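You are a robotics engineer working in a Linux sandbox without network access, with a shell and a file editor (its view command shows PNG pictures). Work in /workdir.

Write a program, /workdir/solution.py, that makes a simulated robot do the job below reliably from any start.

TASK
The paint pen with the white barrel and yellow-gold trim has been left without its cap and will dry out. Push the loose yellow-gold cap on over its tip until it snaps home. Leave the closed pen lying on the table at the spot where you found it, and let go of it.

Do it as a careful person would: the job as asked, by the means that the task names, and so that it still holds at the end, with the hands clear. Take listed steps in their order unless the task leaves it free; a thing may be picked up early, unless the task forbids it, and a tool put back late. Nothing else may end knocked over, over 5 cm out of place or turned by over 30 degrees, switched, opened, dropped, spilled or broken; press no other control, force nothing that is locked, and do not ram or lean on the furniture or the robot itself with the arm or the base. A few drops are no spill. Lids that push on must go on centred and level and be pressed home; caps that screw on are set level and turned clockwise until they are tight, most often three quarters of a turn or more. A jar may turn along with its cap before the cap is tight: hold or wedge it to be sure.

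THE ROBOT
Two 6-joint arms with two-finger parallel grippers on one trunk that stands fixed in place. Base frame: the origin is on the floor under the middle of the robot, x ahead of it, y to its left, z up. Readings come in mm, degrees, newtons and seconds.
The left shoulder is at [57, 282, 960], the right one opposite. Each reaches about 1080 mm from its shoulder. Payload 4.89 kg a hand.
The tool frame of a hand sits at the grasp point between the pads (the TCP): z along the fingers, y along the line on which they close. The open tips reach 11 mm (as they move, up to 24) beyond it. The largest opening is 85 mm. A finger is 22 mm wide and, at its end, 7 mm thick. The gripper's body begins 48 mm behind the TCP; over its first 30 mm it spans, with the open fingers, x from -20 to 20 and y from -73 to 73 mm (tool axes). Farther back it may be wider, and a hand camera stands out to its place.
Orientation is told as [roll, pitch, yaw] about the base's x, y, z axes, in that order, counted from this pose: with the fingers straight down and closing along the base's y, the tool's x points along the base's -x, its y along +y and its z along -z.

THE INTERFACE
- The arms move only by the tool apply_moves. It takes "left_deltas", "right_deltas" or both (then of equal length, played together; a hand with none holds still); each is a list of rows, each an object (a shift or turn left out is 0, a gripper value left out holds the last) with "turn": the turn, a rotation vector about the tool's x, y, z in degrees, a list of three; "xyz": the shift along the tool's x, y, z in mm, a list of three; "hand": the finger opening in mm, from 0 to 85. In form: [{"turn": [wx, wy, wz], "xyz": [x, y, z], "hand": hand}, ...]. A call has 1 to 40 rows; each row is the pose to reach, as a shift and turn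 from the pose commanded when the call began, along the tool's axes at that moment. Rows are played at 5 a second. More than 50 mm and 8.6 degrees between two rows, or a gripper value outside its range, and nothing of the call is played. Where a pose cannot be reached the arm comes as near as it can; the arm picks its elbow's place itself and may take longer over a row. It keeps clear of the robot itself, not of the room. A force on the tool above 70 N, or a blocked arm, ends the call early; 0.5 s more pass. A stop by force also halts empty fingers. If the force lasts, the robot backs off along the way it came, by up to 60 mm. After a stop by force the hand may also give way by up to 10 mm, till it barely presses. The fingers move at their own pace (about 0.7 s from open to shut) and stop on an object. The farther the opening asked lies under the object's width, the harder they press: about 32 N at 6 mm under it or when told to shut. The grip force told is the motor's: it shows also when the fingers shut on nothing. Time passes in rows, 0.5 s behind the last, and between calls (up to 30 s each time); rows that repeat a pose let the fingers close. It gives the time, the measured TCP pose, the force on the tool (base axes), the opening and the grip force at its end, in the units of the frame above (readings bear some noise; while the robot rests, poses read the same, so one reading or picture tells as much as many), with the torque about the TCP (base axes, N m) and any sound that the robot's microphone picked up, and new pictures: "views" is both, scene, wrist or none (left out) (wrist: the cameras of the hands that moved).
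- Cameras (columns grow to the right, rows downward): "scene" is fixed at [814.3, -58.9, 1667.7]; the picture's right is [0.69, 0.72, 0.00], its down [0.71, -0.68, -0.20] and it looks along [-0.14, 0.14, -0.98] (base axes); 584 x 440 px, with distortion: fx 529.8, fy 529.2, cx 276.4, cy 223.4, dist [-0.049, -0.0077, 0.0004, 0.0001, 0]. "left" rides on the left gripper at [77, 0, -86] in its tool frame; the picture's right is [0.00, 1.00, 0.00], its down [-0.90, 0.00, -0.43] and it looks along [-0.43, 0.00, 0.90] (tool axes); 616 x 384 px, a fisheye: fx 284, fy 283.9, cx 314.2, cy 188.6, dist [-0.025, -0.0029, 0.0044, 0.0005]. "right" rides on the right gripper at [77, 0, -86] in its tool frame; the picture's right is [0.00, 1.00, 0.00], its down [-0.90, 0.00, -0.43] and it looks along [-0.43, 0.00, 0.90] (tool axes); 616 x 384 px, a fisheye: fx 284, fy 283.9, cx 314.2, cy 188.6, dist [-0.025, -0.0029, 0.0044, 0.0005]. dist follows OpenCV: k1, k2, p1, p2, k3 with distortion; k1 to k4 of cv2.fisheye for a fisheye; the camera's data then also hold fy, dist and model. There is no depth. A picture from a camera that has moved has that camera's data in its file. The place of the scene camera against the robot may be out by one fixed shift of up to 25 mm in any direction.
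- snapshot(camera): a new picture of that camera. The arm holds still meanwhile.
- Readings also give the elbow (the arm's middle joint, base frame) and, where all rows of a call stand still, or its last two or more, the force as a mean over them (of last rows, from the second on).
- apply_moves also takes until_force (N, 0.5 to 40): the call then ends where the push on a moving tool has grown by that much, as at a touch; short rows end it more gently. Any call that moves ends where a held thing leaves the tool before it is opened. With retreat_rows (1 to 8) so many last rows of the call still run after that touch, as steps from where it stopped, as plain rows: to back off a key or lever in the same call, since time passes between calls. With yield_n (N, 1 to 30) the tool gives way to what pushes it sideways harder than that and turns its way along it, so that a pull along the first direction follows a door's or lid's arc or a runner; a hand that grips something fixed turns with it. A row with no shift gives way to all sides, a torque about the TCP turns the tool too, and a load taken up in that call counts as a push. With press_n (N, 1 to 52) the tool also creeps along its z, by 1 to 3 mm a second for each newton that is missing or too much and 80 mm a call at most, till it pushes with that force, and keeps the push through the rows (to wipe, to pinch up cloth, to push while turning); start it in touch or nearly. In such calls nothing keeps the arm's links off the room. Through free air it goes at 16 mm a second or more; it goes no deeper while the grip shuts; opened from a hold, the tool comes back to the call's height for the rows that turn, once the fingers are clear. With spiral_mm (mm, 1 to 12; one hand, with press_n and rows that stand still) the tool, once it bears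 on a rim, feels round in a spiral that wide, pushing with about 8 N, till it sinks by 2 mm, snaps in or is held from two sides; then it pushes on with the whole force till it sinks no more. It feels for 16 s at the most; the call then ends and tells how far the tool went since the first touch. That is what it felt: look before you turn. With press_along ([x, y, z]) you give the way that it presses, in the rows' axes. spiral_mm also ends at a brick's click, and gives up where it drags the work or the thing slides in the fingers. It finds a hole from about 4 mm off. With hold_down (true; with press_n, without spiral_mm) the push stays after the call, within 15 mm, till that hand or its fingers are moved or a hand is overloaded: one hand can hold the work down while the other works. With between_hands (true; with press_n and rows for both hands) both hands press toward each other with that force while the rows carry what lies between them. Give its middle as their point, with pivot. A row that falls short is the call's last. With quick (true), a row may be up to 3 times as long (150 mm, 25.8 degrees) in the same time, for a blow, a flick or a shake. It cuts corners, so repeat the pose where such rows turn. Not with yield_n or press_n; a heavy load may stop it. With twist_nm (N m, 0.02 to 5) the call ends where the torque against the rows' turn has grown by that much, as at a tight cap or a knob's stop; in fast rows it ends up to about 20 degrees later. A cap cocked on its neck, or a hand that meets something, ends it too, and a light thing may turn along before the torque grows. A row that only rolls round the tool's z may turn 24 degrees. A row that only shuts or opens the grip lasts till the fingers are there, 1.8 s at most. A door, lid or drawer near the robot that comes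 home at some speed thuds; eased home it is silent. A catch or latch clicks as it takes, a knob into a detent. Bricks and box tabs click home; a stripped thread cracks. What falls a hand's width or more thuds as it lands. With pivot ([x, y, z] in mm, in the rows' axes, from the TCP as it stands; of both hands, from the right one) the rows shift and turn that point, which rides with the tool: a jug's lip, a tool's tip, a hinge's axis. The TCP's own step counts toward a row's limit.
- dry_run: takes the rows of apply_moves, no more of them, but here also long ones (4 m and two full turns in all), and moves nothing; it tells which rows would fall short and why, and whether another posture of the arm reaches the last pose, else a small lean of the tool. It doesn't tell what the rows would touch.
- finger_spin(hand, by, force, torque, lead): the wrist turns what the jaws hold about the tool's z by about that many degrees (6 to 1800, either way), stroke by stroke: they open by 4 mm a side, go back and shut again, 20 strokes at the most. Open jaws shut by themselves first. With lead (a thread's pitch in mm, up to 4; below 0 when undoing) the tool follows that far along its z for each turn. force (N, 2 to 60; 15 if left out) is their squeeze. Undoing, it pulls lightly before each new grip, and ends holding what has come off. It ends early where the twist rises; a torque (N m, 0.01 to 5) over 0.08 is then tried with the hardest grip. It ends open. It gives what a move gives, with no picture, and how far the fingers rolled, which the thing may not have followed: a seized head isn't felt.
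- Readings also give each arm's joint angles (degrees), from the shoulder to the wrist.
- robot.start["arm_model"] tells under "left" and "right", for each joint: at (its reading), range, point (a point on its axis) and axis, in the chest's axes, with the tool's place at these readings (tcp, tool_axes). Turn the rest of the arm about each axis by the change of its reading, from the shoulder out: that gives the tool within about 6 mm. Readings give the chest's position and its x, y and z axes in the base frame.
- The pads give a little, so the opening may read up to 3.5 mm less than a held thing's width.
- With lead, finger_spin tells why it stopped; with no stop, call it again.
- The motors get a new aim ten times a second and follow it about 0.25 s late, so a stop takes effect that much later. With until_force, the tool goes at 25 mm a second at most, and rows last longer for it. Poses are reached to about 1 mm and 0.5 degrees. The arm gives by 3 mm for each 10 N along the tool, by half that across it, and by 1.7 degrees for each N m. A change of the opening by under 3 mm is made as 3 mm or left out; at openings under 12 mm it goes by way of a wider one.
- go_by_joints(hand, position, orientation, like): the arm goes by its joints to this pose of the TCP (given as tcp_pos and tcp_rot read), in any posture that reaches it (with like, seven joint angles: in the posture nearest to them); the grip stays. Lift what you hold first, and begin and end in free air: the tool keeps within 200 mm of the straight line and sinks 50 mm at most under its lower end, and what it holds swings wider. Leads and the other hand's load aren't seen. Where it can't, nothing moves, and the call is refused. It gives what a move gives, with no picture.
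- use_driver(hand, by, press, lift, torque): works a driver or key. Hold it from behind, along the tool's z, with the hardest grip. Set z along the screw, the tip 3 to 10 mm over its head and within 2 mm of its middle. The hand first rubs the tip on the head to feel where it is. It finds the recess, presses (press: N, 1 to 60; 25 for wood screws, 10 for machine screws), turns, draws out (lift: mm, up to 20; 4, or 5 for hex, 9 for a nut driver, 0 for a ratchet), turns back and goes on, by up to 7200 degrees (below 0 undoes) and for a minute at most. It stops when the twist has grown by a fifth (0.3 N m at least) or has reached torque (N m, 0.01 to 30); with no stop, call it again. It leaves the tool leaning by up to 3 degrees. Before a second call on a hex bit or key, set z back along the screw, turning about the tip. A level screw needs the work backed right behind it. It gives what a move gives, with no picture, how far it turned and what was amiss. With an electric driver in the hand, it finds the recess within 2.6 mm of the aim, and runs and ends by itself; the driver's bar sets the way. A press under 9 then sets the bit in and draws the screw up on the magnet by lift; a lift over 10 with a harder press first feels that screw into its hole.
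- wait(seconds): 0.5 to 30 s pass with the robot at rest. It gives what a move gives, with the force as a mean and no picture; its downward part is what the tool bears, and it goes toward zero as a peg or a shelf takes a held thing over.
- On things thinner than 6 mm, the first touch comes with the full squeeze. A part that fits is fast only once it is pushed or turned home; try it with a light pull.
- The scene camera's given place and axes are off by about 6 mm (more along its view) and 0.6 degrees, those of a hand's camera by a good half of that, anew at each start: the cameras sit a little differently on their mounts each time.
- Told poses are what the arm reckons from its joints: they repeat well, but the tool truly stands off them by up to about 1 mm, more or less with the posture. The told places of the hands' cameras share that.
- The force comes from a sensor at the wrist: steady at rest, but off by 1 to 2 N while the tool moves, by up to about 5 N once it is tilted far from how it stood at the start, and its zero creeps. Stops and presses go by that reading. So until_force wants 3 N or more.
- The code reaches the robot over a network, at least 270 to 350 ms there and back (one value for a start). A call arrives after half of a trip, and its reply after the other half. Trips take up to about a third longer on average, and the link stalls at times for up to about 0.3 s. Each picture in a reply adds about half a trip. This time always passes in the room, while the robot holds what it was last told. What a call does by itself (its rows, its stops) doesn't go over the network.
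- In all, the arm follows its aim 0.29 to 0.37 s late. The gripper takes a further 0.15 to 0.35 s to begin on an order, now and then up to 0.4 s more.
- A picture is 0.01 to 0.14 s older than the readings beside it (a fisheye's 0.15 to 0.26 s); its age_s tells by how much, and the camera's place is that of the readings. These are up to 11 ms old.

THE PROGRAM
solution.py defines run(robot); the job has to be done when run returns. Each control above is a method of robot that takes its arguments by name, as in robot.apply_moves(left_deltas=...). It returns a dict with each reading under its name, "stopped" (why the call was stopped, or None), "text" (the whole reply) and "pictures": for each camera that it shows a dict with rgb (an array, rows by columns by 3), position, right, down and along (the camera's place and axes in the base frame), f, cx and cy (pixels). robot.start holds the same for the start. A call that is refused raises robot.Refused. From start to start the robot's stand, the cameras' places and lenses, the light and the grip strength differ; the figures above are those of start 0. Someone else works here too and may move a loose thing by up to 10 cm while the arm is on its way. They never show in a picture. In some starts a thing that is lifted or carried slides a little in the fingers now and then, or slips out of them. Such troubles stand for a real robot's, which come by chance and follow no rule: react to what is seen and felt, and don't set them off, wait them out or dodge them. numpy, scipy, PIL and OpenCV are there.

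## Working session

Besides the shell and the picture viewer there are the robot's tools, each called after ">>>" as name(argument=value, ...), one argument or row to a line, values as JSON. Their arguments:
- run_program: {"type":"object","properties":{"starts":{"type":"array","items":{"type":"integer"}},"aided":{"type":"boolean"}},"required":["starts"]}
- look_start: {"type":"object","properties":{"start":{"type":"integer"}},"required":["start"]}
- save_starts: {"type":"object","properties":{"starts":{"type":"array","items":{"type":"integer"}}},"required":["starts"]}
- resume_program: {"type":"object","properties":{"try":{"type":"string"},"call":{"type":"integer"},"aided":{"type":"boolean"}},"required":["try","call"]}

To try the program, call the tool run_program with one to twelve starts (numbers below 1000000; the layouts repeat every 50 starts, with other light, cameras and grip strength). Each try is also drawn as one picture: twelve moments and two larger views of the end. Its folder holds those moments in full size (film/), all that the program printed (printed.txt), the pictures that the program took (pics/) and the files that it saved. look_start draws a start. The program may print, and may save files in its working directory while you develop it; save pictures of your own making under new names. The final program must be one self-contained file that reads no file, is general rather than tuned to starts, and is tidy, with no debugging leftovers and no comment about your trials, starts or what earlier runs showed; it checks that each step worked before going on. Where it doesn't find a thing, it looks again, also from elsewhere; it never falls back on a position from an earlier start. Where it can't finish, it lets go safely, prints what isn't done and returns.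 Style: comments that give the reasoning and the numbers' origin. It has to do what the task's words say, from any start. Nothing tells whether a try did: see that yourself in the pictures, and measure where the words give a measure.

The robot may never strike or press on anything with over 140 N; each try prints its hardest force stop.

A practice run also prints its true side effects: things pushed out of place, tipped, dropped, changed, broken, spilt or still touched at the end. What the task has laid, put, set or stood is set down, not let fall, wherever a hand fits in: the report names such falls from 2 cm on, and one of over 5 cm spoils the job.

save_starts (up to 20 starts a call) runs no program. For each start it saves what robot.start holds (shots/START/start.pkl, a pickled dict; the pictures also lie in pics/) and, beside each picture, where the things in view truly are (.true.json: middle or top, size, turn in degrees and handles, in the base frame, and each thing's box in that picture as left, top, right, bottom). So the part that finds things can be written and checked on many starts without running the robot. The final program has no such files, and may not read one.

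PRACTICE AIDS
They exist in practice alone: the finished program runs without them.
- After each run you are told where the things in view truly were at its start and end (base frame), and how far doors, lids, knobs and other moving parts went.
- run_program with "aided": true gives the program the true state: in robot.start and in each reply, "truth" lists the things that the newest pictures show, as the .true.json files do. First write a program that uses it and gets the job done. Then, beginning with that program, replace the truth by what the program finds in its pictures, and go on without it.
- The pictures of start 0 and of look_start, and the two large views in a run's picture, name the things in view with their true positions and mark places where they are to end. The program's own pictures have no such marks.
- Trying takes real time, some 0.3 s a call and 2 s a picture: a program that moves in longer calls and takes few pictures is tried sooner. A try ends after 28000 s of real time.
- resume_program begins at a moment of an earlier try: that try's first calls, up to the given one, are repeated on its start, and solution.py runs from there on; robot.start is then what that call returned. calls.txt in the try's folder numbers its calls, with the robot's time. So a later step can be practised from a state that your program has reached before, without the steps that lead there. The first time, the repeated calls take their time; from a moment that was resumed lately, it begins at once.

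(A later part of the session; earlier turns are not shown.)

View /tmp/m1.png

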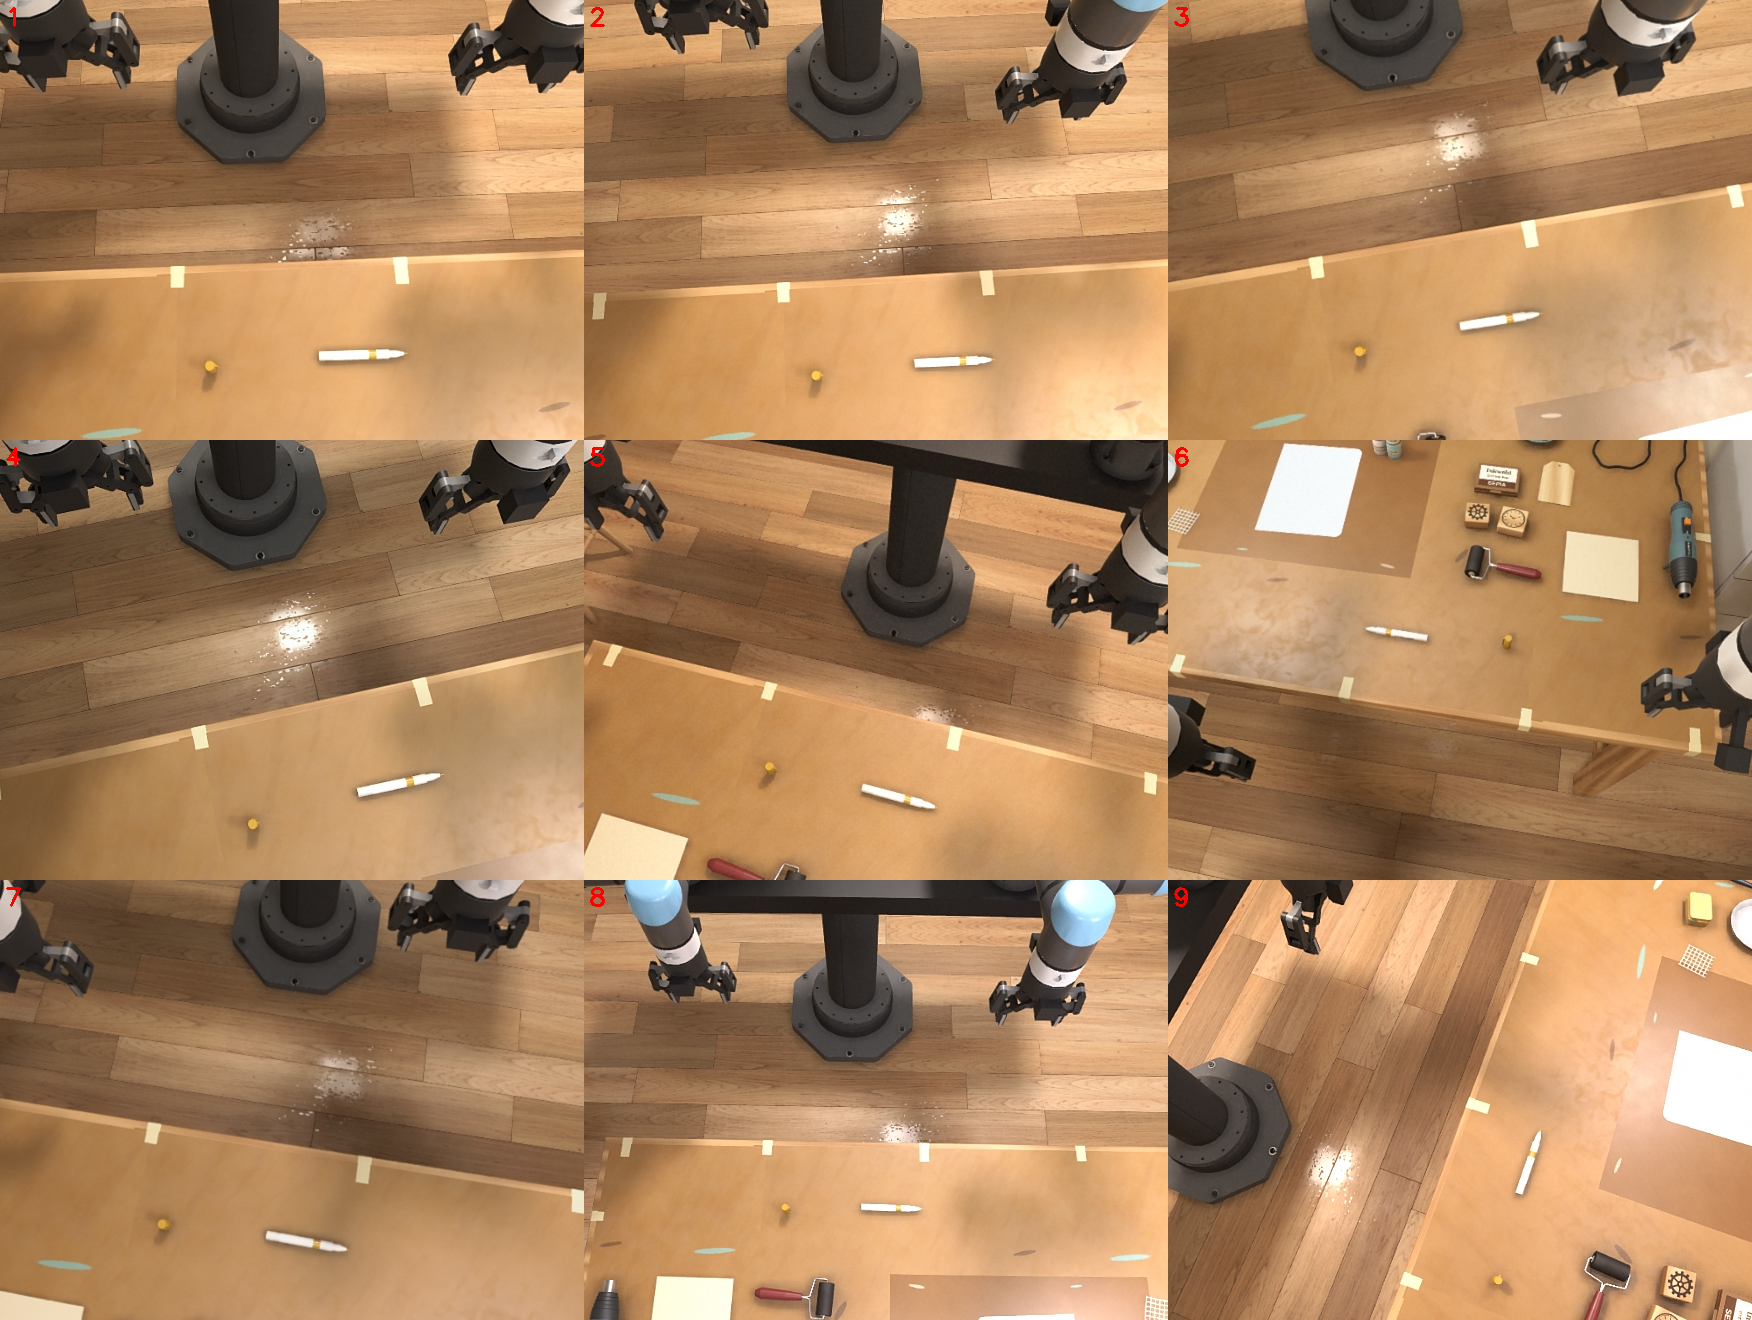

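View /tmp/m2.png

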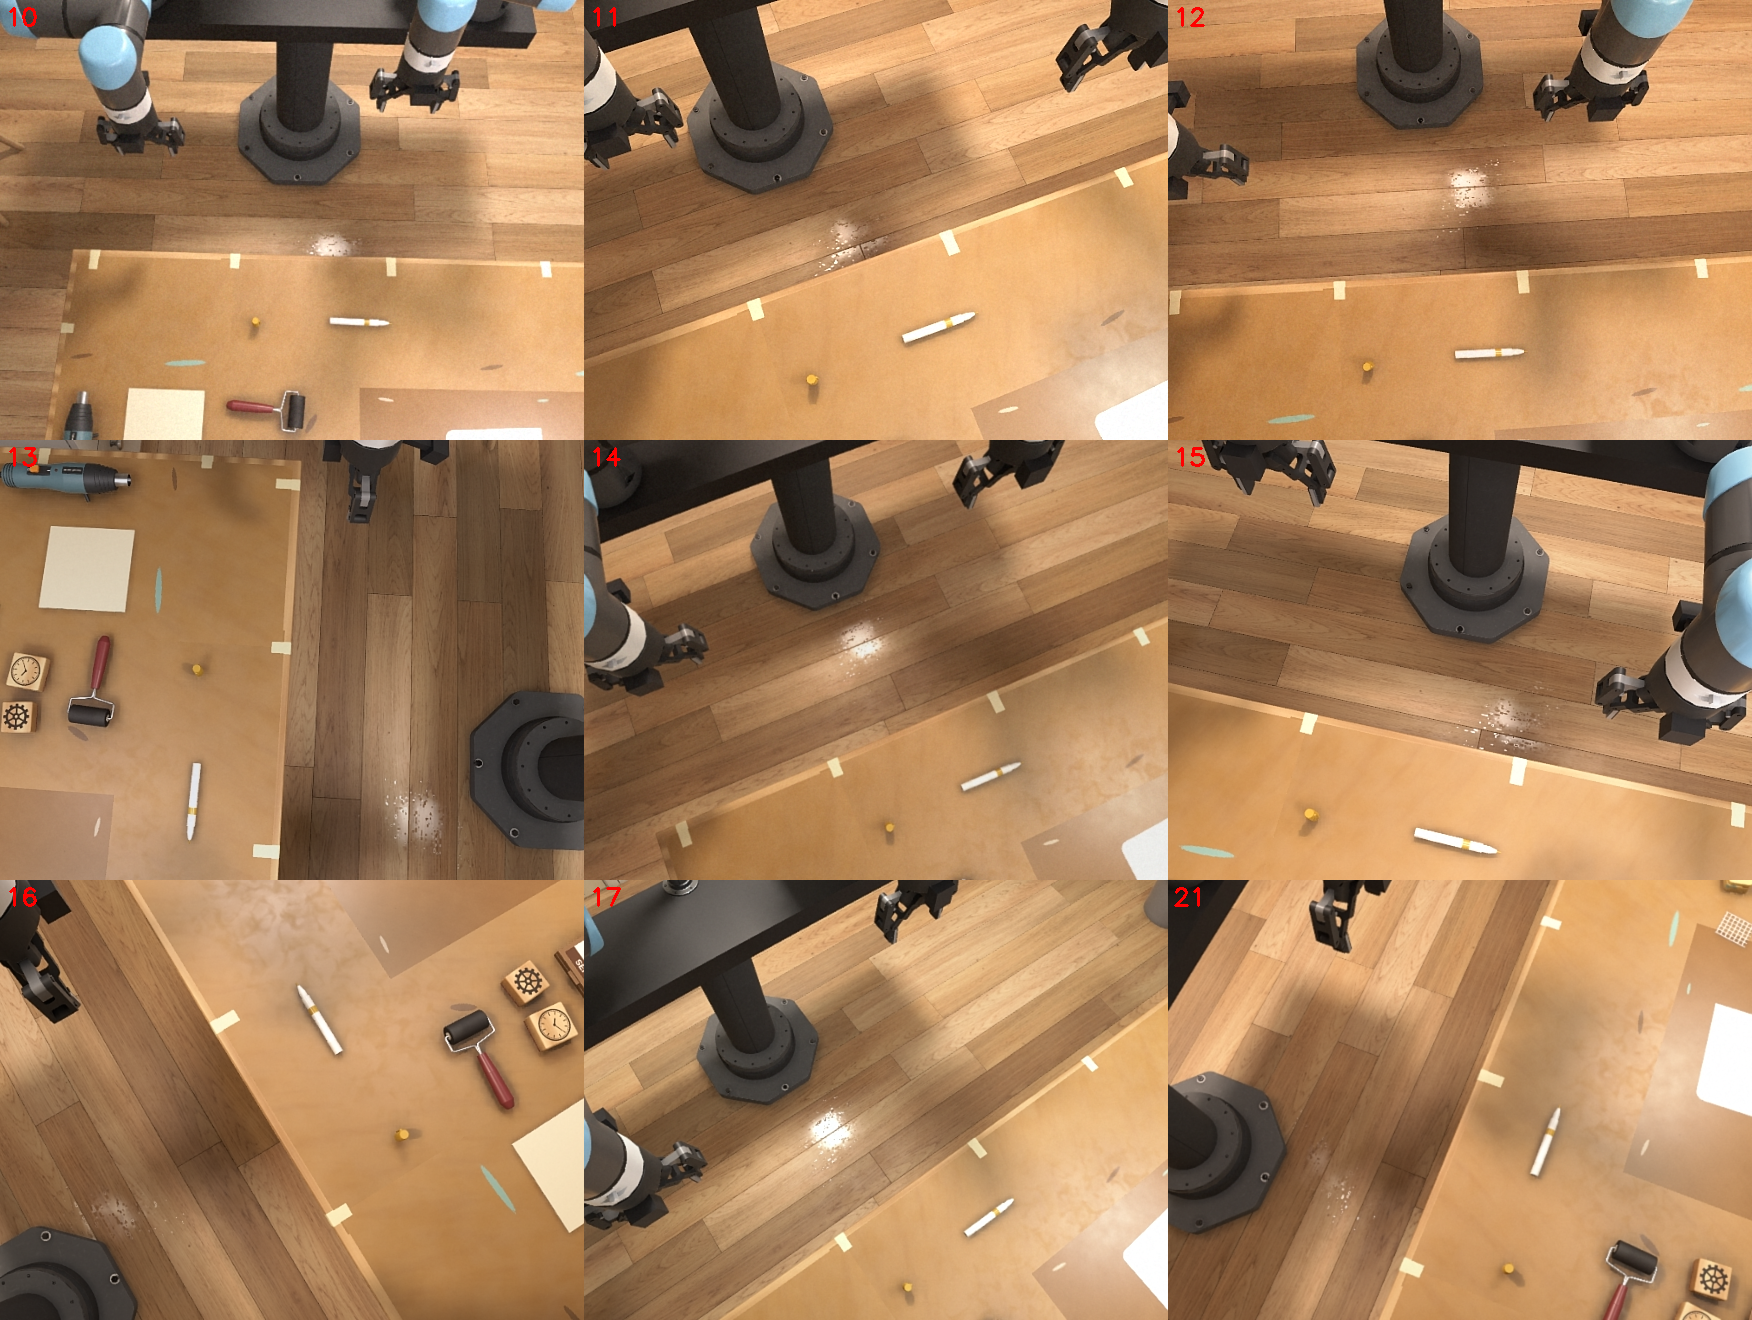

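```bash
mkdir -p /workdir/dev; cd /workdir/dev; cat > kin0.py <<'E'
import pickle,numpy as np
from scipy.spatial.transform import Rotation as Rot
for s in (0,1,2):
  d=pickle.load(open(f'../shots/{s}/start.pkl','rb'))
  for h in ('left','right'):
    m=d['arm_model'][h]; P=np.array(m['point']);A=np.array(m['axis']);T=np.array(m['tcp']);X=np.array(m['tool_axes'])
    n=A[1]
    def perp(v): return v-n*(v@n)
    print(h,m['at'],'a2',np.linalg.norm(perp(P[3]-P[1])),'a3',np.linalg.norm(perp(P[4]-P[3])),'off',(P[5]-P[0])@n,'d5',(T-P[5])@A[5],'d6',(T-P[5])@X[:,2],(T-P[5])@X[2], np.linalg.norm(perp(P[1]-P[0])))
E
python3 kin0.py
```

```text
left [1.12, 9.03, 0.0, 102.1, 111.21, 89.97, 1.15] a2 424.9583370725652 a3 391.98550856395576 off -134.05134 d5 100.05823 d6 241.75066 242.05186 0.0057681898878310656
right [-0.66, 12.15, 0.0, 89.81, 101.97, 90.05, -0.68] a2 425.01152744632094 a3 392.0268484245896 off 134.04274000000004 d5 -100.03346000000002 d6 242.07109000000003 242.13115000000002 0.015883194345641557
left [-2.56, 8.28, 0.0, 97.68, 105.98, 90.04, -2.54] a2 425.02968825213617 a3 391.9889410739916 off -133.97472000000002 d5 99.90846000000003 d6 241.96326 242.04318 0.04348143492109057
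right [12.59, 11.92, 0.0, 91.57, 103.62, 90.01, 12.68] a2 424.95693799082846 a3 391.97393881533173 off 133.95066 d5 -100.07781000000006 d6 241.59052999999997 242.02261 0.007924250571776183
left [5.26, 21.03, 0.0, 88.07, 109.13, 90.0, 5.25] a2 425.0106553544404 a3 392.05114454475245 off -133.95782 d5 99.98062000000004 d6 241.94109999999998 242.06073999999998 0.033909533412768506
right [10.12, 8.47, 0.0, 95.85, 104.33, 89.99, 10.12] a2 425.0278866882578 a3 391.993748409759 off 133.94184 d5 -100.00069000000002 d6 241.98560999999998 242.02500999999998 0.056419883666115445
```

```bash
cd /workdir/dev; cat > lib0.py <<'E'
import numpy as np, cv2, pickle
from scipy.spatial.transform import Rotation as Rot

DOWN = np.diag([-1.0, 1.0, -1.0])
UP = np.array([0.0, 0.0, 1.0])
SIDE = {"left": -1.0, "right": 1.0}
LOW = np.array([-170, -95, 2, -66, 0, -175.0]); HIGH = np.array([170, 112, 164, 273, 170, 175.0])

def unit(v):
    v = np.asarray(v, float); return v / np.linalg.norm(v)
def turn(axis, deg):
    return Rot.from_rotvec(unit(axis) * np.radians(deg)).as_matrix()
def rpy(a):
    return Rot.from_euler("xyz", a, degrees=True).as_matrix() @ DOWN
def fk(hand, q):
    s = SIDE[hand]
    yaw = turn(UP, s * q[0]); t = q[1] + q[2] - q[3]
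    R = yaw @ Rot.from_euler("YXZ", [t, -s * (q[4] - 90), -s * q[5]], degrees=True).as_matrix() @ DOWN
    a, b, t = np.radians([q[1], q[1] + q[2], t])
    w = np.array([425*np.sin(a) + 392*np.sin(b) + 100*np.cos(t), 134*s, 425*np.cos(a) + 392*np.cos(b) - 100*np.sin(t)])
    return np.array([60, -420*s, 960]) + yaw @ w + 242 * R[:, 2], R
def ik(hand, p, R):
    s = SIDE[hand]
    w = p - 242 * R[:, 2] - np.array([60, -420*s, 960])
    r = np.hypot(w[0], w[1])
    if r < 200: return None
    phi = np.degrees(np.arctan2(w[1], w[0]) - np.arcsin(134*s/r))
    t, a, b = Rot.from_matrix(turn(UP, -phi) @ R @ DOWN).as_euler("YXZ", degrees=True)
    u = np.sqrt(r*r - 134**2) - 100*np.cos(np.radians(t)); v = w[2] + 100*np.sin(np.radians(t))
    c = (u*u + v*v - 425**2 - 392**2) / (2*425*392)
    if abs(c) >= 1: return None
    e = np.arccos(c)
    sh = np.degrees(np.arctan2(u, v) - np.arctan2(392*np.sin(e), 425 + 392*np.cos(e)))
    e = np.degrees(e)
    return np.array([s*phi, sh, e, sh + e - t, 90 - s*a, -s*b])

class Bot:
    def __init__(self, robot):
        self.r = robot; self.last = robot.start
    def pose(self, h):
        return np.array(self.last[h+"_tcp_pos"], float), rpy(self.last[h+"_tcp_rot"])
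    def rows(self, h, poses, grip=None):
        p0, R0 = self.pose(h); out = []
        for p, R in poses:
            row = {"xyz": (R0.T @ (p - p0)).tolist(), "turn": Rot.from_matrix(R0.T @ R).as_rotvec(degrees=True).tolist()}
            if grip is not None: row["hand"] = float(grip)
            out.append(row)
        return out
    def line(self, h, p, R, n):
        p0, R0 = self.pose(h); rv = Rot.from_matrix(R0.T @ R).as_rotvec()
        return [(p0 + (p-p0)*k/n, R0 @ Rot.from_rotvec(rv*k/n).as_matrix()) for k in range(1, n+1)]
    def move(self, goals, mm=35, deg=7, grip={}, hold=1, **kw):
        n = 1
        for h, (p, R) in goals.items():
            p0, R0 = self.pose(h)
            n = max(n, int(np.ceil(np.linalg.norm(p-p0)/mm)), int(np.ceil(np.degrees(Rot.from_matrix(R0.T@R).magnitude())/deg)))
        args = {}
        for h, (p, R) in goals.items():
            L = self.line(h, np.asarray(p, float), R, n); L += [L[-1]]*hold
            args[h+"_deltas"] = self.rows(h, L, grip.get(h))
        self.last = self.r.apply_moves(**args, **kw)
        for h, (p, R) in goals.items():
            p0, R0 = self.pose(h)
            print(h, 'err', np.round(p0-p, 1), round(np.degrees(Rot.from_matrix(R0.T@R).magnitude()), 2), 'F', self.last[h+'_wrist_force'], 'gap', self.last[h+'_finger_gap'], self.last[h+'_grip_force'], self.last[h+'_joint angles'], self.last['stopped'])
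        return self.last
    def grip(self, h, w, n=3, **kw):
        self.last = self.r.apply_moves(**{h+"_deltas": [{"hand": w}]*n}, **kw)
        print(h, 'grip', self.last[h+'_finger_gap'], self.last[h+'_grip_force'], self.last[h+'_wrist_force'])
        return self.last
def frame(z, x):
    z = unit(z); x = unit(x - z*(np.dot(x, z))); return np.column_stack([x, np.cross(z, x), z])
E
cat > t1.py <<'E'
from lib0 import *
np.set_printoptions(precision=1,suppress=True)
d=pickle.load(open('../shots/2/start.pkl','rb'))
for h in SIDE:
    p=np.array(d[h+'_tcp_pos']);R=rpy(d[h+'_tcp_rot'])
    q=ik(h,p,R);print(q,d[h+'_joint angles'],fk(h,q)[0]-p, np.abs(fk(h,q)[1]-R).max())
for pen in ([871,113,784],[921,63,784],[971,113,784],[1040,50,784]):
  for yaw in (-90,90):
    for tx in (0,10,20,30):
      print(pen,yaw,tx,[None if (q:=ik('left',np.array(pen,float),turn([0,1,0],-tx)@turn([1,0,0],-ty)@rpy([0,0,yaw]))) is None else q[[2,4,5]].round().tolist() for ty in (0,15,30,45)])
for cap in ([880,-99,800],[980,-99,800],[1050,-30,800]):
    print(cap,[None if (q:=ik('right',np.array(cap,float),turn(UP,15)@rpy([0,-t,0]))) is None else q[[2,4,5]].round().tolist() for t in (0,10,20,30,45,60)])
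E
python3 t1.py
```

```text
[  5.3  21.1  88.  109.1  90.    5.3] [5.3, 21.0, 0.0, 88.1, 109.1, 90.0, 5.3] [ 0. -0.  0.] 4.440892098500626e-16
[ 10.1   8.5  95.8 104.3  90.   10.1] [10.1, 8.5, 0.0, 95.8, 104.3, 90.0, 10.1] [ 0. -0.  0.] 4.2659040069944315e-18
[871, 113, 784] -90 0 [[43.0, 90.0, -78.0], [51.0, 75.0, -82.0], [56.0, 60.0, -86.0], [59.0, 45.0, -90.0]]
[871, 113, 784] -90 10 [[56.0, 92.0, -78.0], [62.0, 77.0, -82.0], [65.0, 61.0, -86.0], [66.0, 45.0, -90.0]]
[871, 113, 784] -90 20 [[66.0, 94.0, -78.0], [71.0, 78.0, -82.0], [73.0, 61.0, -86.0], [72.0, 45.0, -90.0]]
[871, 113, 784] -90 30 [[73.0, 97.0, -78.0], [77.0, 80.0, -82.0], [78.0, 62.0, -86.0], [76.0, 45.0, -90.0]]
[871, 113, 784] 90 0 [[43.0, 90.0, 102.0], [51.0, 75.0, 98.0], [56.0, 60.0, 94.0], [59.0, 45.0, 90.0]]
[871, 113, 784] 90 10 [[56.0, 92.0, 102.0], [62.0, 77.0, 98.0], [65.0, 61.0, 94.0], [66.0, 45.0, 90.0]]
[871, 113, 784] 90 20 [[66.0, 94.0, 102.0], [71.0, 78.0, 98.0], [73.0, 61.0, 94.0], [72.0, 45.0, 90.0]]
[871, 113, 784] 90 30 [[73.0, 97.0, 102.0], [77.0, 80.0, 98.0], [78.0, 62.0, 94.0], [76.0, 45.0, 90.0]]
[921, 63, 784] -90 0 [None, [22.0, 75.0, -79.0], [33.0, 60.0, -82.0], [39.0, 45.0, -85.0]]
[921, 63, 784] -90 10 [[32.0, 93.0, -75.0], [41.0, 77.0, -79.0], [47.0, 61.0, -82.0], [49.0, 46.0, -85.0]]
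[921, 63, 784] -90 20 [[46.0, 95.0, -75.0], [53.0, 79.0, -79.0], [56.0, 63.0, -82.0], [56.0, 46.0, -85.0]]
[921, 63, 784] -90 30 [[55.0, 98.0, -76.0], [61.0, 81.0, -80.0], [62.0, 64.0, -83.0], [60.0, 47.0, -85.0]]
[921, 63, 784] 90 0 [None, [22.0, 75.0, 101.0], [33.0, 60.0, 98.0], [39.0, 45.0, 95.0]]
[921, 63, 784] 90 10 [[32.0, 93.0, 105.0], [41.0, 77.0, 101.0], [47.0, 61.0, 98.0], [49.0, 46.0, 95.0]]
[921, 63, 784] 90 20 [[46.0, 95.0, 105.0], [53.0, 79.0, 101.0], [56.0, 63.0, 98.0], [56.0, 46.0, 95.0]]
[921, 63, 784] 90 30 [[55.0, 98.0, 104.0], [61.0, 81.0, 100.0], [62.0, 64.0, 97.0], [60.0, 47.0, 95.0]]
[971, 113, 784] -90 0 [None, None, None, [14.0, 45.0, -90.0]]
[971, 113, 784] -90 10 [[9.0, 92.0, -79.0], [25.0, 76.0, -83.0], [32.0, 61.0, -86.0], [33.0, 45.0, -90.0]]
[971, 113, 784] -90 20 [[35.0, 94.0, -79.0], [42.0, 78.0, -83.0], [44.0, 61.0, -86.0], [43.0, 45.0, -90.0]]
[971, 113, 784] -90 30 [[47.0, 96.0, -79.0], [52.0, 79.0, -83.0], [52.0, 62.0, -86.0], [49.0, 45.0, -90.0]]
[971, 113, 784] 90 0 [None, None, None, [14.0, 45.0, 90.0]]
[971, 113, 784] 90 10 [[9.0, 92.0, 101.0], [25.0, 76.0, 97.0], [32.0, 61.0, 94.0], [33.0, 45.0, 90.0]]
[971, 113, 784] 90 20 [[35.0, 94.0, 101.0], [42.0, 78.0, 97.0], [44.0, 61.0, 94.0], [43.0, 45.0, 90.0]]
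[971, 113, 784] 90 30 [[47.0, 96.0, 101.0], [52.0, 79.0, 97.0], [52.0, 62.0, 94.0], [49.0, 45.0, 90.0]]
[1040, 50, 784] -90 0 [None, None, None, None]
[1040, 50, 784] -90 10 [None, None, None, None]
[1040, 50, 784] -90 20 [None, None, None, None]
[1040, 50, 784] -90 30 [None, None, None, None]
[1040, 50, 784] 90 0 [None, None, None, None]
[1040, 50, 784] 90 10 [None, None, None, None]
[1040, 50, 784] 90 20 [None, None, None, None]
[1040, 50, 784] 90 30 [None, None, None, None]
[880, -99, 800] [[37.0, 90.0, -2.0], [53.0, 90.0, -2.0], [64.0, 89.0, -2.0], [72.0, 89.0, -2.0], [79.0, 88.0, -2.0], [81.0, 87.0, -2.0]]
[980, -99, 800] [None, None, [30.0, 89.0, -4.0], [44.0, 88.0, -4.0], [55.0, 87.0, -3.0], [58.0, 86.0, -2.0]]
[1050, -30, 800] [None, None, None, None, [7.0, 89.0, -1.0], [19.0, 89.0, -0.0]]
```

```bash
cd /workdir/dev; cat > e1.py <<'E'
def run(robot):
    b = Bot(robot)
    print(robot.start.get('truth'))
    T = {t['name']: t for t in robot.start['truth']}
    pen = np.array(T['paint pen']['centre']); cap = np.array(T['pen cap']['centre'])
    RL = turn([1,0,0], 0) @ rpy([0,0,-90]); RR = rpy([0,-20,0])
    r = b.move({'left': (pen + [0,0,130], RL), 'right': (cap + [0,-60,18] - 110*RR[:,2], RR)}, views='both')
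    print(r['text'])
    r = b.move({'left': (pen + [0,-20,25], RL), 'right': (cap + [0,-60,18] - 110*RR[:,2], RR)}, views='wrist')
    r = b.move({'left': (pen + [0,150,200], RL), 'right': (cap + [0,0,18] - 60*RR[:,2], RR)}, views='wrist')
    r = b.move({'right': (cap + [0,0,18] - 10*RR[:,2], RR)}, views='wrist')
    r = b.move({'right': (cap + [0,0,18] - 60*RR[:,2], RR)})
    b.grip('right', 0, views='wrist')
    b.grip('right', 14, views='wrist')
    b.grip('right', 30, views='wrist')
    r = robot.snapshot(camera='right'); print(r.keys(), r['text'])
E
cat lib0.py e1.py > ../solution.py
```

```text
(no output)
```

>>> run_program(
  starts=[0],
  aided=true,
)

```text
start 0: the program ran to its end; ended at 20 s after 9 calls; force stops 0; side effects: none; picture: runs/003_start0/film.png
truly, at the start (base frame, mm): paint pen middle [871.0, 113.0, 766.0], turned -1.0 degrees; pen cap middle [880.0, -99.0, 777.0], turned -90.0 degrees
truly, at the end (base frame, mm): paint pen middle [876.0, 164.0, 766.0], turned -1.0 degrees; pen cap middle [880.0, -99.0, 777.0], turned -90.0 degrees; brayer middle [1045.0, -81.0, 771.0], turned 86.0 degrees; brayer roller middle [1050.0, -15.0, 775.0], turned to 0.3 degrees (shut 0.0, open 360.0); canvas panel middle [1090.0, -270.0, 762.0], turned -90.0 degrees; clock stamp middle [1160.0, -80.0, 773.0], turned -97.0 degrees; gear stamp middle [1165.0, -5.0, 773.0], turned -86.0 degrees; journal page middle [1199.0, 368.0, 761.0], its own corners [[1070.0, 459.0, 761.0], [1081.0, 277.0, 761.0], [1323.0, 286.0, 761.0], [1320.0, 469.0, 761.0]], 100% lying open; craft mat middle [1203.0, 360.0, 760.0], its own corners [[1000.0, 612.0, 760.0], [1000.0, 108.0, 760.0], [1406.0, 108.0, 760.0], [1406.0, 612.0, 760.0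]], 100% lying open; sepia ink pad lid middle [1274.0, -35.0, 776.0], turned to -0.0 degrees (shut 0.0, open 170.0); sepia ink pad middle [1277.0, -35.0, 767.0], turned -90.0 degrees; heat tool middle [1146.0, -425.0, 788.0], turned -90.0 degrees; plywood tag middle [1295.0, -165.0, 761.0], turned -93.0 degrees
truly, parts that move: brayer roller turns from 0 (shut) to 360 (open) degrees: 0.3 at the start, 0.3 to 0.3 on the way, 0.3 at the end; heat tool switch slides from 0 (shut) to 12 (open) mm: 0 at the start, 0 to 0 on the way, 0 at the end; sepia ink pad lid turns from 0 (shut) to 170 (open) degrees: -0 at the start, -0 to -0 on the way, -0 at the end
[{'name': 'paint pen', 'centre': [871.0, 113.0, 766.0], 'size': [13.0, 13.0, 126.0], 'yaw': -1.0, 'tilt': 90, 'foot_top_z': [759.0, 774.0]}, {'name': 'pen cap', 'centre': [880.0, -99.0, 777.0], 'size': [16.0, 14.0, 35.0], 'yaw': -90.0, 'tilt': 0, 'foot_top_z': [760.0, 795.0]}]
left err [-0.1  0.3 -0.1] 0.22 F [-1.0, 0.8, 0.1] gap 85.3 0.1 [11.8, 59.5, 0.0, 36.1, 95.6, 89.8, -78.3] None
right err [ 0.  -0.2 -0.1] 0.27 F [-0.6, -1.8, -0.2] gap 85.3 0.0 [10.2, 43.3, 0.0, 73.7, 136.7, 93.7, 9.7] None
time_s: 3.6
left_tcp_pos: [870.9, 113.3, 895.9]
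left_tcp_rot: [0.0, -0.2, -90.1]
left_wrist_force: [-1.0, 0.8, 0.1]
left_ft_torque: [-0.13, -0.13, -0.01]
left_finger_gap: 85.3
left_grip_force: 0.1
left_joint angles: [11.8, 59.5, 0.0, 36.1, 95.6, 89.8, -78.3]
left_elbow: [416.9, 338.1, 1176.0]
right_tcp_pos: [842.4, -159.2, 898.3]
right_tcp_rot: [-0.2, -20.1, -0.1]
right_wrist_force: [-0.6, -1.8, -0.2]
right_ft_torque: [0.21, -0.1, 0.12]
right_finger_gap: 85.3
right_grip_force: 0.0
right_joint angles: [10.2, 43.3, 0.0, 73.7, 136.7, 93.7, 9.7]
right_elbow: [345.0, -362.0, 1269.9]
left joints allow a turn about the tool's z of: [90.0, -250.0]
right joints allow a turn about the tool's z of: [160.0, -180.0]
chest position: [-0.1, 0.1, 959.9]
chest axes: [[1.0, 0.0, 0.0], [0.0, 1.0, 0.0], [0.0, 0.0, 1.0]]
left err [ 0.3  0.7 -0.2] 0.32 F [0.4, 0.4, -0.1] gap 85.3 0.1 [13.2, 65.4, 0.0, 40.1, 105.5, 90.3, -76.9] None
right err [-0.1  0.   0.2] 0.38 F [0.0, -1.7, 0.2] gap 85.3 0.1 [10.0, 43.2, 0.0, 73.6, 136.4, 93.1, 9.2] None
left err [-0.4  0.4  0.1] 0.22 F [-0.4, 0.5, -0.3] gap 85.3 0.0 [1.5, 49.6, 0.0, 44.5, 94.0, 89.8, -88.5] None
right err [ 0.7  0.5 -0.5] 0.3 F [-0.2, -2.3, 0.6] gap 85.3 0.0 [14.4, 51.4, 0.0, 65.9, 136.7, 95.0, 13.2] None
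right err [-0.1 -0.4  0.2] 0.41 F [0.4, -1.4, 0.3] gap 85.3 0.0 [14.0, 56.6, 0.0, 63.4, 139.7, 94.8, 13.5] None
right err [0.1 0.1 0.4] 0.49 F [-0.1, -1.7, -0.5] gap 85.3 0.0 [14.3, 51.3, 0.0, 65.8, 136.1, 94.7, 13.8] None
right grip 0.0 25.9 [0.0, -1.5, -0.6]
right grip 14.0 0.0 [0.2, -1.7, -0.6]
right grip 30.0 0.1 [0.3, -1.7, -0.6]
dict_keys(['stopped', 'text', 'taken', 'truth', 'pictures']) taken
```

```bash
cd /workdir/runs/003_start0; ls . pics film; cat calls.txt
```

```text
.:
calls.txt
film
film.png
pics
printed.txt
solution.py

film:
00_0s.png
01_0s.png
02_4s.png
03_4s.png
04_4s.png
05_9s.png
06_9s.png
07_15s.png
08_15s.png
09_15s.png
10_20s.png
11_20s.png

pics:
000_left.json
000_left.png
000_right.json
000_right.png
000_scene.json
000_scene.png
001_left.json
001_left.png
001_right.json
001_right.png
001_scene.json
001_scene.png
002_left.json
002_left.png
002_right.json
002_right.png
003_left.json
003_left.png
003_right.json
003_right.png
005_right.json
005_right.png
007_right.json
007_right.png
009_right.json
009_right.png
010_right.json
010_right.png
011_right.json
011_right.png
1 3.6 s apply_moves
2 6.0 s apply_moves
3 8.9 s apply_moves
4 10.8 s apply_moves
5 12.5 s apply_moves
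6 15.1 s apply_moves
7 17.2 s apply_moves
8 19.4 s apply_moves
9 19.8 s snapshot
```

View /workdir/runs/003_start0/film.png

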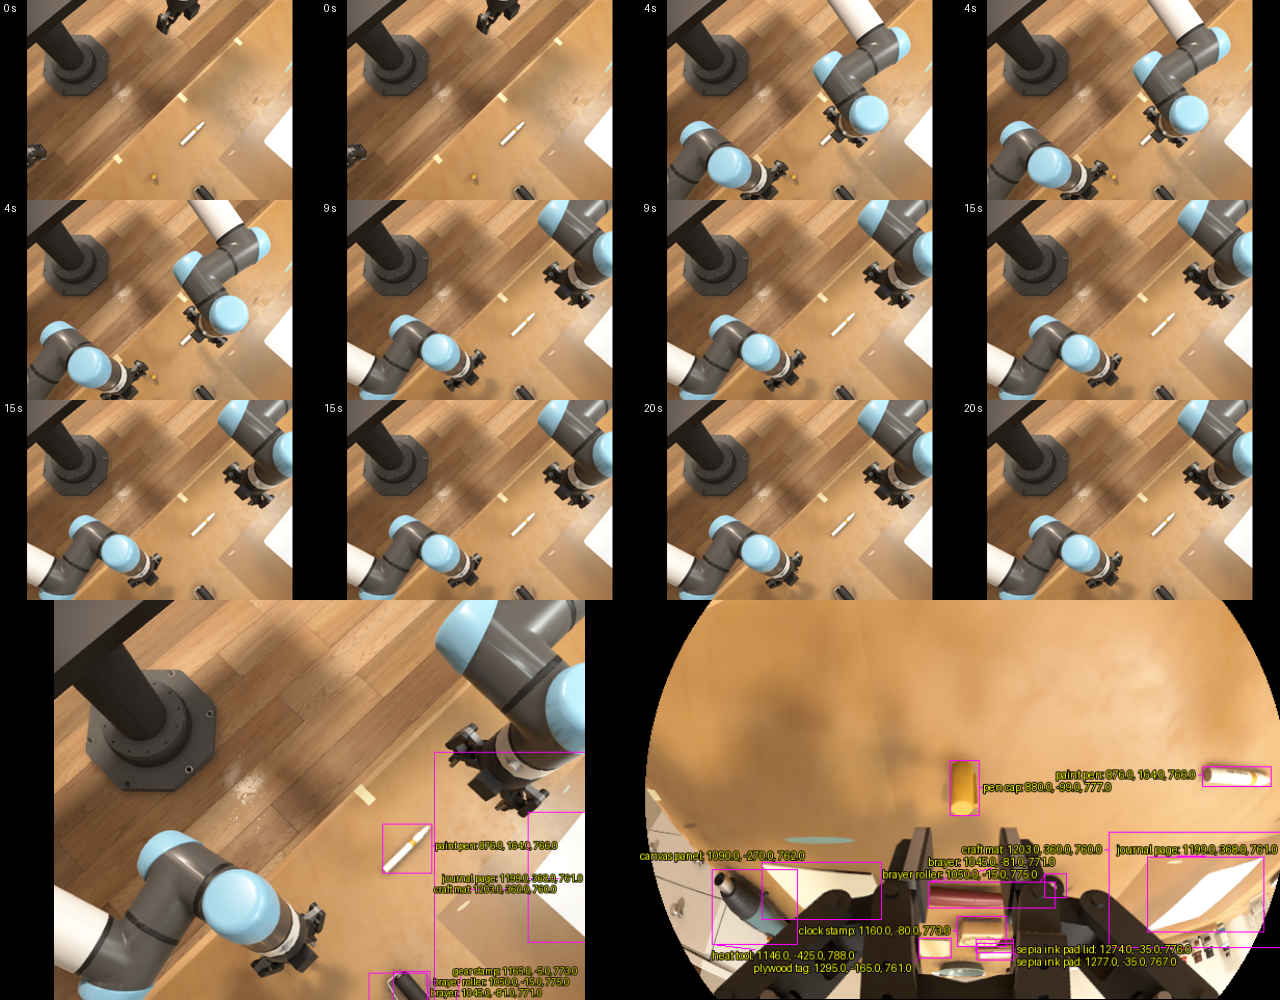

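```bash
cd /workdir; cat > dev/mm.py <<'E'
import cv2,sys,numpy as np
# usage: mm.py out cols scale file[:x0,y0,x1,y1] ...
out,cols,sc=sys.argv[1],int(sys.argv[2]),float(sys.argv[3]); ims=[]
for a in sys.argv[4:]:
    f,*c=a.split(':'); im=cv2.imread(f)
    if c: x0,y0,x1,y1=map(int,c[0].split(',')); im=im[y0:y1,x0:x1]
    im=cv2.resize(im,None,fx=sc,fy=sc,interpolation=cv2.INTER_CUBIC)
    cv2.putText(im,f.split('/')[-3][-12:]+'/'+f.split('/')[-1][:-4] if f.count('/')>1 else f,(4,14),0,0.45,(255,0,0),1); ims.append(im)
h=max(i.shape[0] for i in ims);w=max(i.shape[1] for i in ims)
ims=[cv2.copyMakeBorder(i,0,h-i.shape[0],0,w-i.shape[1],0) for i in ims]
while len(ims)%cols: ims.append(np.zeros_like(ims[0]))
cv2.imwrite(out,np.vstack([np.hstack(ims[i:i+cols]) for i in range(0,len(ims),cols)]))
E
cd runs/003_start0/pics; python3 /workdir/dev/mm.py /tmp/m.png 3 1 001_left.png 002_left.png 001_right.png 005_right.png 007_right.png 009_right.png;  python3 /workdir/dev/mm.py /tmp/m2.png 2 4 002_left.png:230,0,400,240 005_right.png:230,100,400,340
```

```text
(no output)
```

View /tmp/m.png

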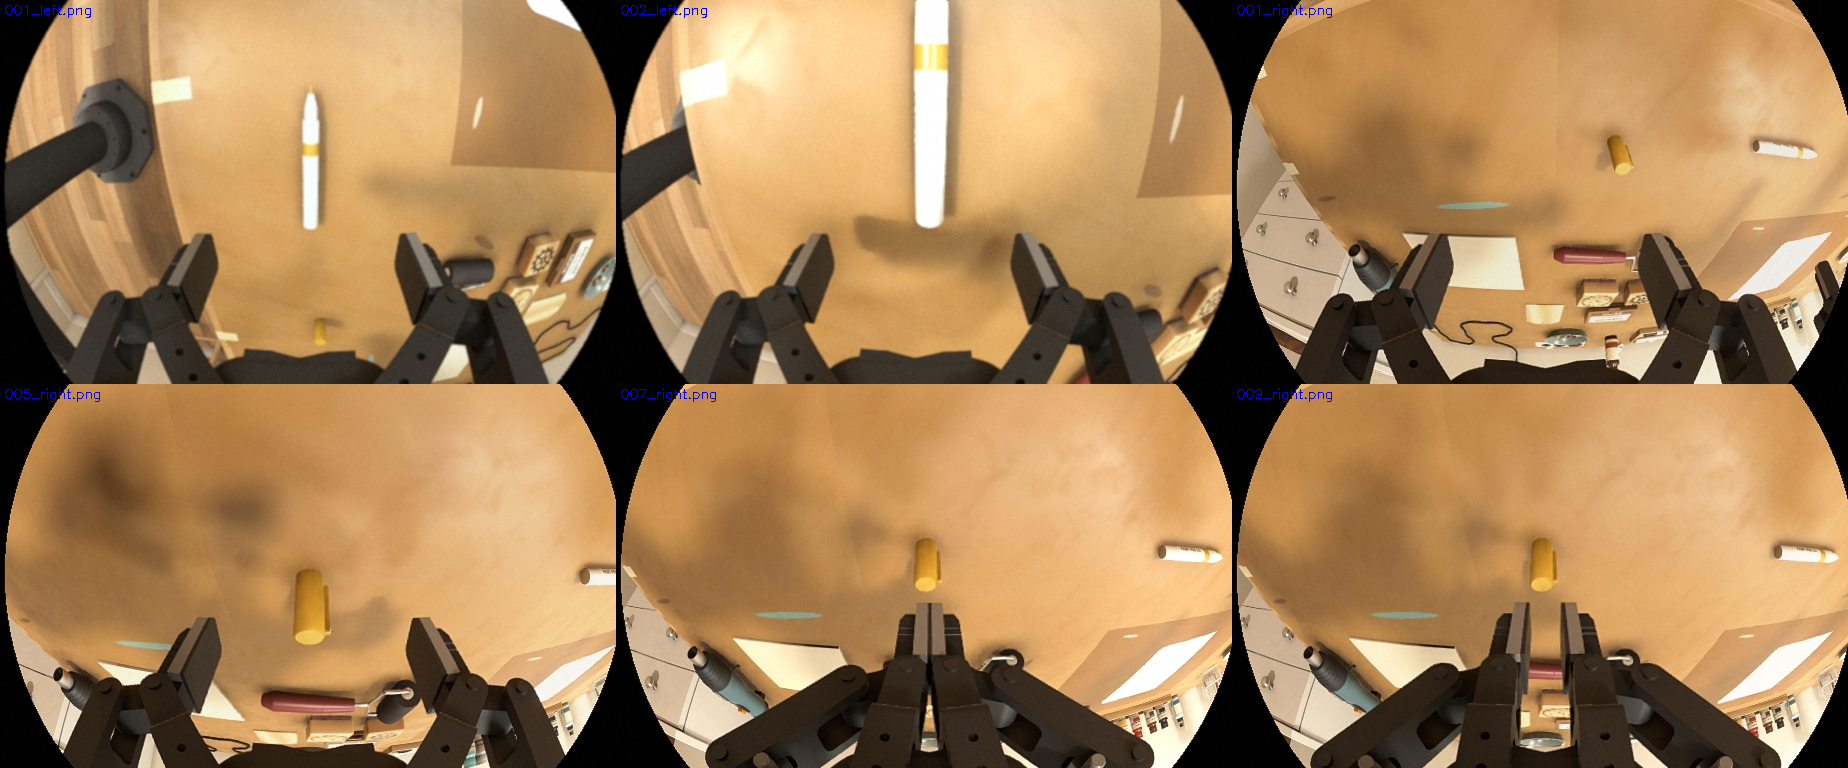

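View /tmp/m2.png

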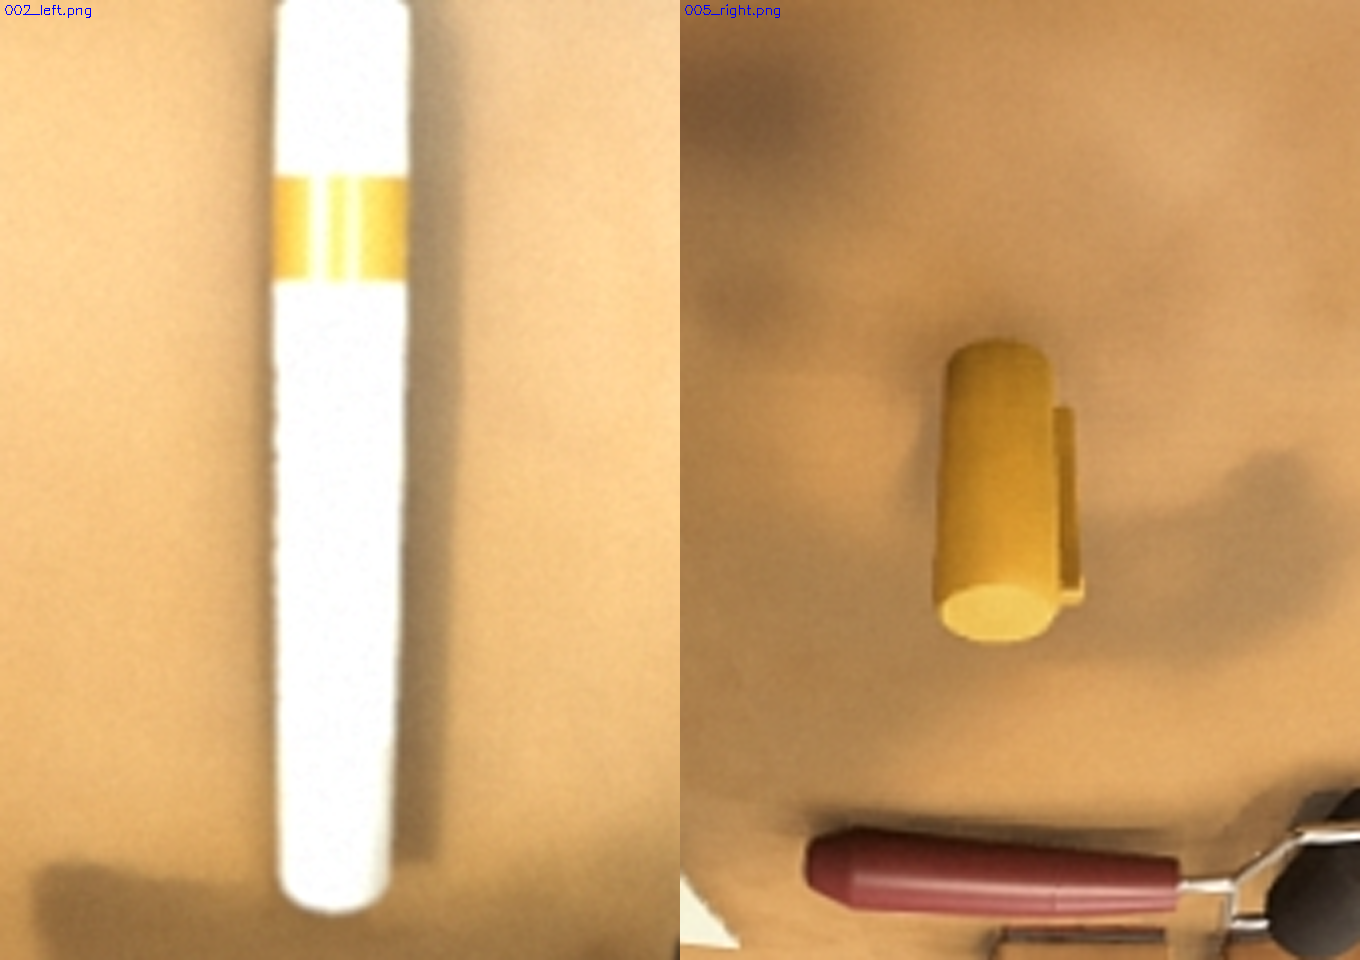

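```bash
cd /workdir/dev; cat > t2.py <<'E'
from lib0 import *
np.set_printoptions(precision=1,suppress=True)
# mating axis a = direction the pen tip points; hands rolled about it
def hand_R(axis_world, axis_tool, roll):
    ref = unit(-UP - axis_world*(-UP@axis_world))
    ref = turn(axis_world, roll)@ref
    A = frame(axis_world, ref); B = frame(axis_tool, UP)
    return A@B.T
for M in ([850,0,860],[930,0,860]):
 M=np.array(M,float)
 for az in (-150,-135,-120,-90):
  for el in (0,20,45):
    a=np.array([np.cos(np.radians(az))*np.cos(np.radians(el)),np.sin(np.radians(az))*np.cos(np.radians(el)),np.sin(np.radians(el))])
    out=[]
    for roll in (-45,0,45):
        R=hand_R(a,np.array([1.,0,0]),roll); q=ik('left',M-a*75-18*R[:,2],R); out.append(None if q is None else q[[2,4,5]].round().astype(int).tolist())
    for roll in (-90,-45,0,45,90):
        R=hand_R(-a,unit([0.5,0,0.866]),roll); q=ik('right',M+a*20-15*R[:,2],R); out.append(None if q is None else q[[2,4,5]].round().astype(int).tolist())
    print(M[0],az,el,out[:3],'|',out[3:])
E
python3 t2.py
```

```text
850.0 -150 0 [None, None, [63, 55, 46]] | [[69, 117, 90], [83, 105, 137], [88, 77, 173], [83, 49, -150], [66, 35, -90]]
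850.0 -150 20 [None, None, [53, 44, 50]] | [[78, 117, 89], [81, 106, 135], [81, 81, 170], [82, 55, -156], [79, 37, -104]]
850.0 -150 45 [None, None, [42, 30, 49]] | [[75, 118, 88], [64, 109, 134], [57, 87, 169], [63, 63, -158], [76, 46, -113]]
850.0 -135 0 [None, None, [72, 65, 62]] | [[76, 95, 90], [86, 85, 129], [86, 60, 161], [78, 34, -166], [50, 17, -90]]
850.0 -135 20 [None, None, [67, 50, 69]] | [[84, 97, 82], [85, 91, 122], [80, 70, 154], [75, 45, -175], [73, 23, -125]]
850.0 -135 45 [None, None, [62, 32, 77]] | [[81, 103, 74], [69, 101, 118], [56, 83, 153], [54, 60, -176], [67, 39, -135]]
850.0 -120 0 [None, [18, 90, 75], [78, 77, 76]] | [[77, 74, 90], [86, 65, 121], [81, 46, 146], [71, 23, 166], [18, 1, -90]]
850.0 -120 20 [None, [6, 71, 68], [77, 60, 86]] | [[86, 77, 76], [85, 76, 109], [75, 61, 138], [65, 40, 161], [64, 17, -169]]
850.0 -120 45 [None, None, [73, 40, 101]] | [[84, 88, 62], [72, 92, 102], [53, 80, 137], [41, 60, 166], [52, 38, -160]]
850.0 -90 0 [None, [40, 90, 105], [83, 103, 103]] | [[62, 34, 90], [75, 33, 95], [62, 30, 96], [7, 28, 94], None]
850.0 -90 20 [None, [53, 70, 100], [87, 86, 114]] | [[77, 40, 58], [77, 50, 79], [56, 50, 99], [8, 44, 117], None]
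850.0 -90 45 [None, [62, 45, 95], [87, 68, 131]] | [[81, 59, 35], [70, 75, 71], [41, 75, 105], None, None]
930.0 -150 0 [None, None, [36, 55, 46]] | [[51, 114, 90], [67, 102, 136], [72, 76, 172], [66, 48, -151], [42, 34, -90]]
930.0 -150 20 [None, None, [16, 44, 49]] | [[62, 114, 88], [65, 104, 133], [64, 80, 168], [64, 54, -157], [60, 37, -104]]
930.0 -150 45 [None, None, None] | [[58, 116, 86], [43, 108, 132], [29, 87, 167], [38, 63, -159], [57, 45, -113]]
930.0 -135 0 [None, None, [51, 64, 61]] | [[59, 93, 90], [71, 83, 128], [69, 60, 160], [58, 33, -166], None]
930.0 -135 20 [None, None, [43, 50, 69]] | [[68, 95, 81], [68, 89, 121], [61, 69, 153], [55, 45, -176], [52, 23, -126]]
930.0 -135 45 [None, None, [34, 32, 77]] | [[65, 102, 73], [49, 100, 116], [27, 83, 151], [21, 60, -177], [44, 39, -136]]
930.0 -120 0 [None, None, [60, 76, 75]] | [[59, 72, 90], [69, 64, 120], [63, 45, 145], [49, 23, 165], None]
930.0 -120 20 [None, None, [57, 59, 85]] | [[69, 75, 75], [68, 74, 108], [55, 60, 137], [40, 40, 161], [38, 17, -170]]
930.0 -120 45 [None, None, [52, 40, 101]] | [[68, 86, 61], [52, 91, 101], [20, 79, 135], None, [10, 38, -161]]
930.0 -90 0 [None, None, [66, 102, 102]] | [[36, 33, 90], [54, 32, 94], [35, 30, 96], None, None]
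930.0 -90 20 [None, [18, 70, 99], [71, 85, 113]] | [[58, 39, 58], [57, 50, 78], [25, 50, 99], None, None]
930.0 -90 45 [None, [35, 45, 95], [70, 67, 131]] | [[63, 58, 34], [49, 74, 70], None, None, None]
```

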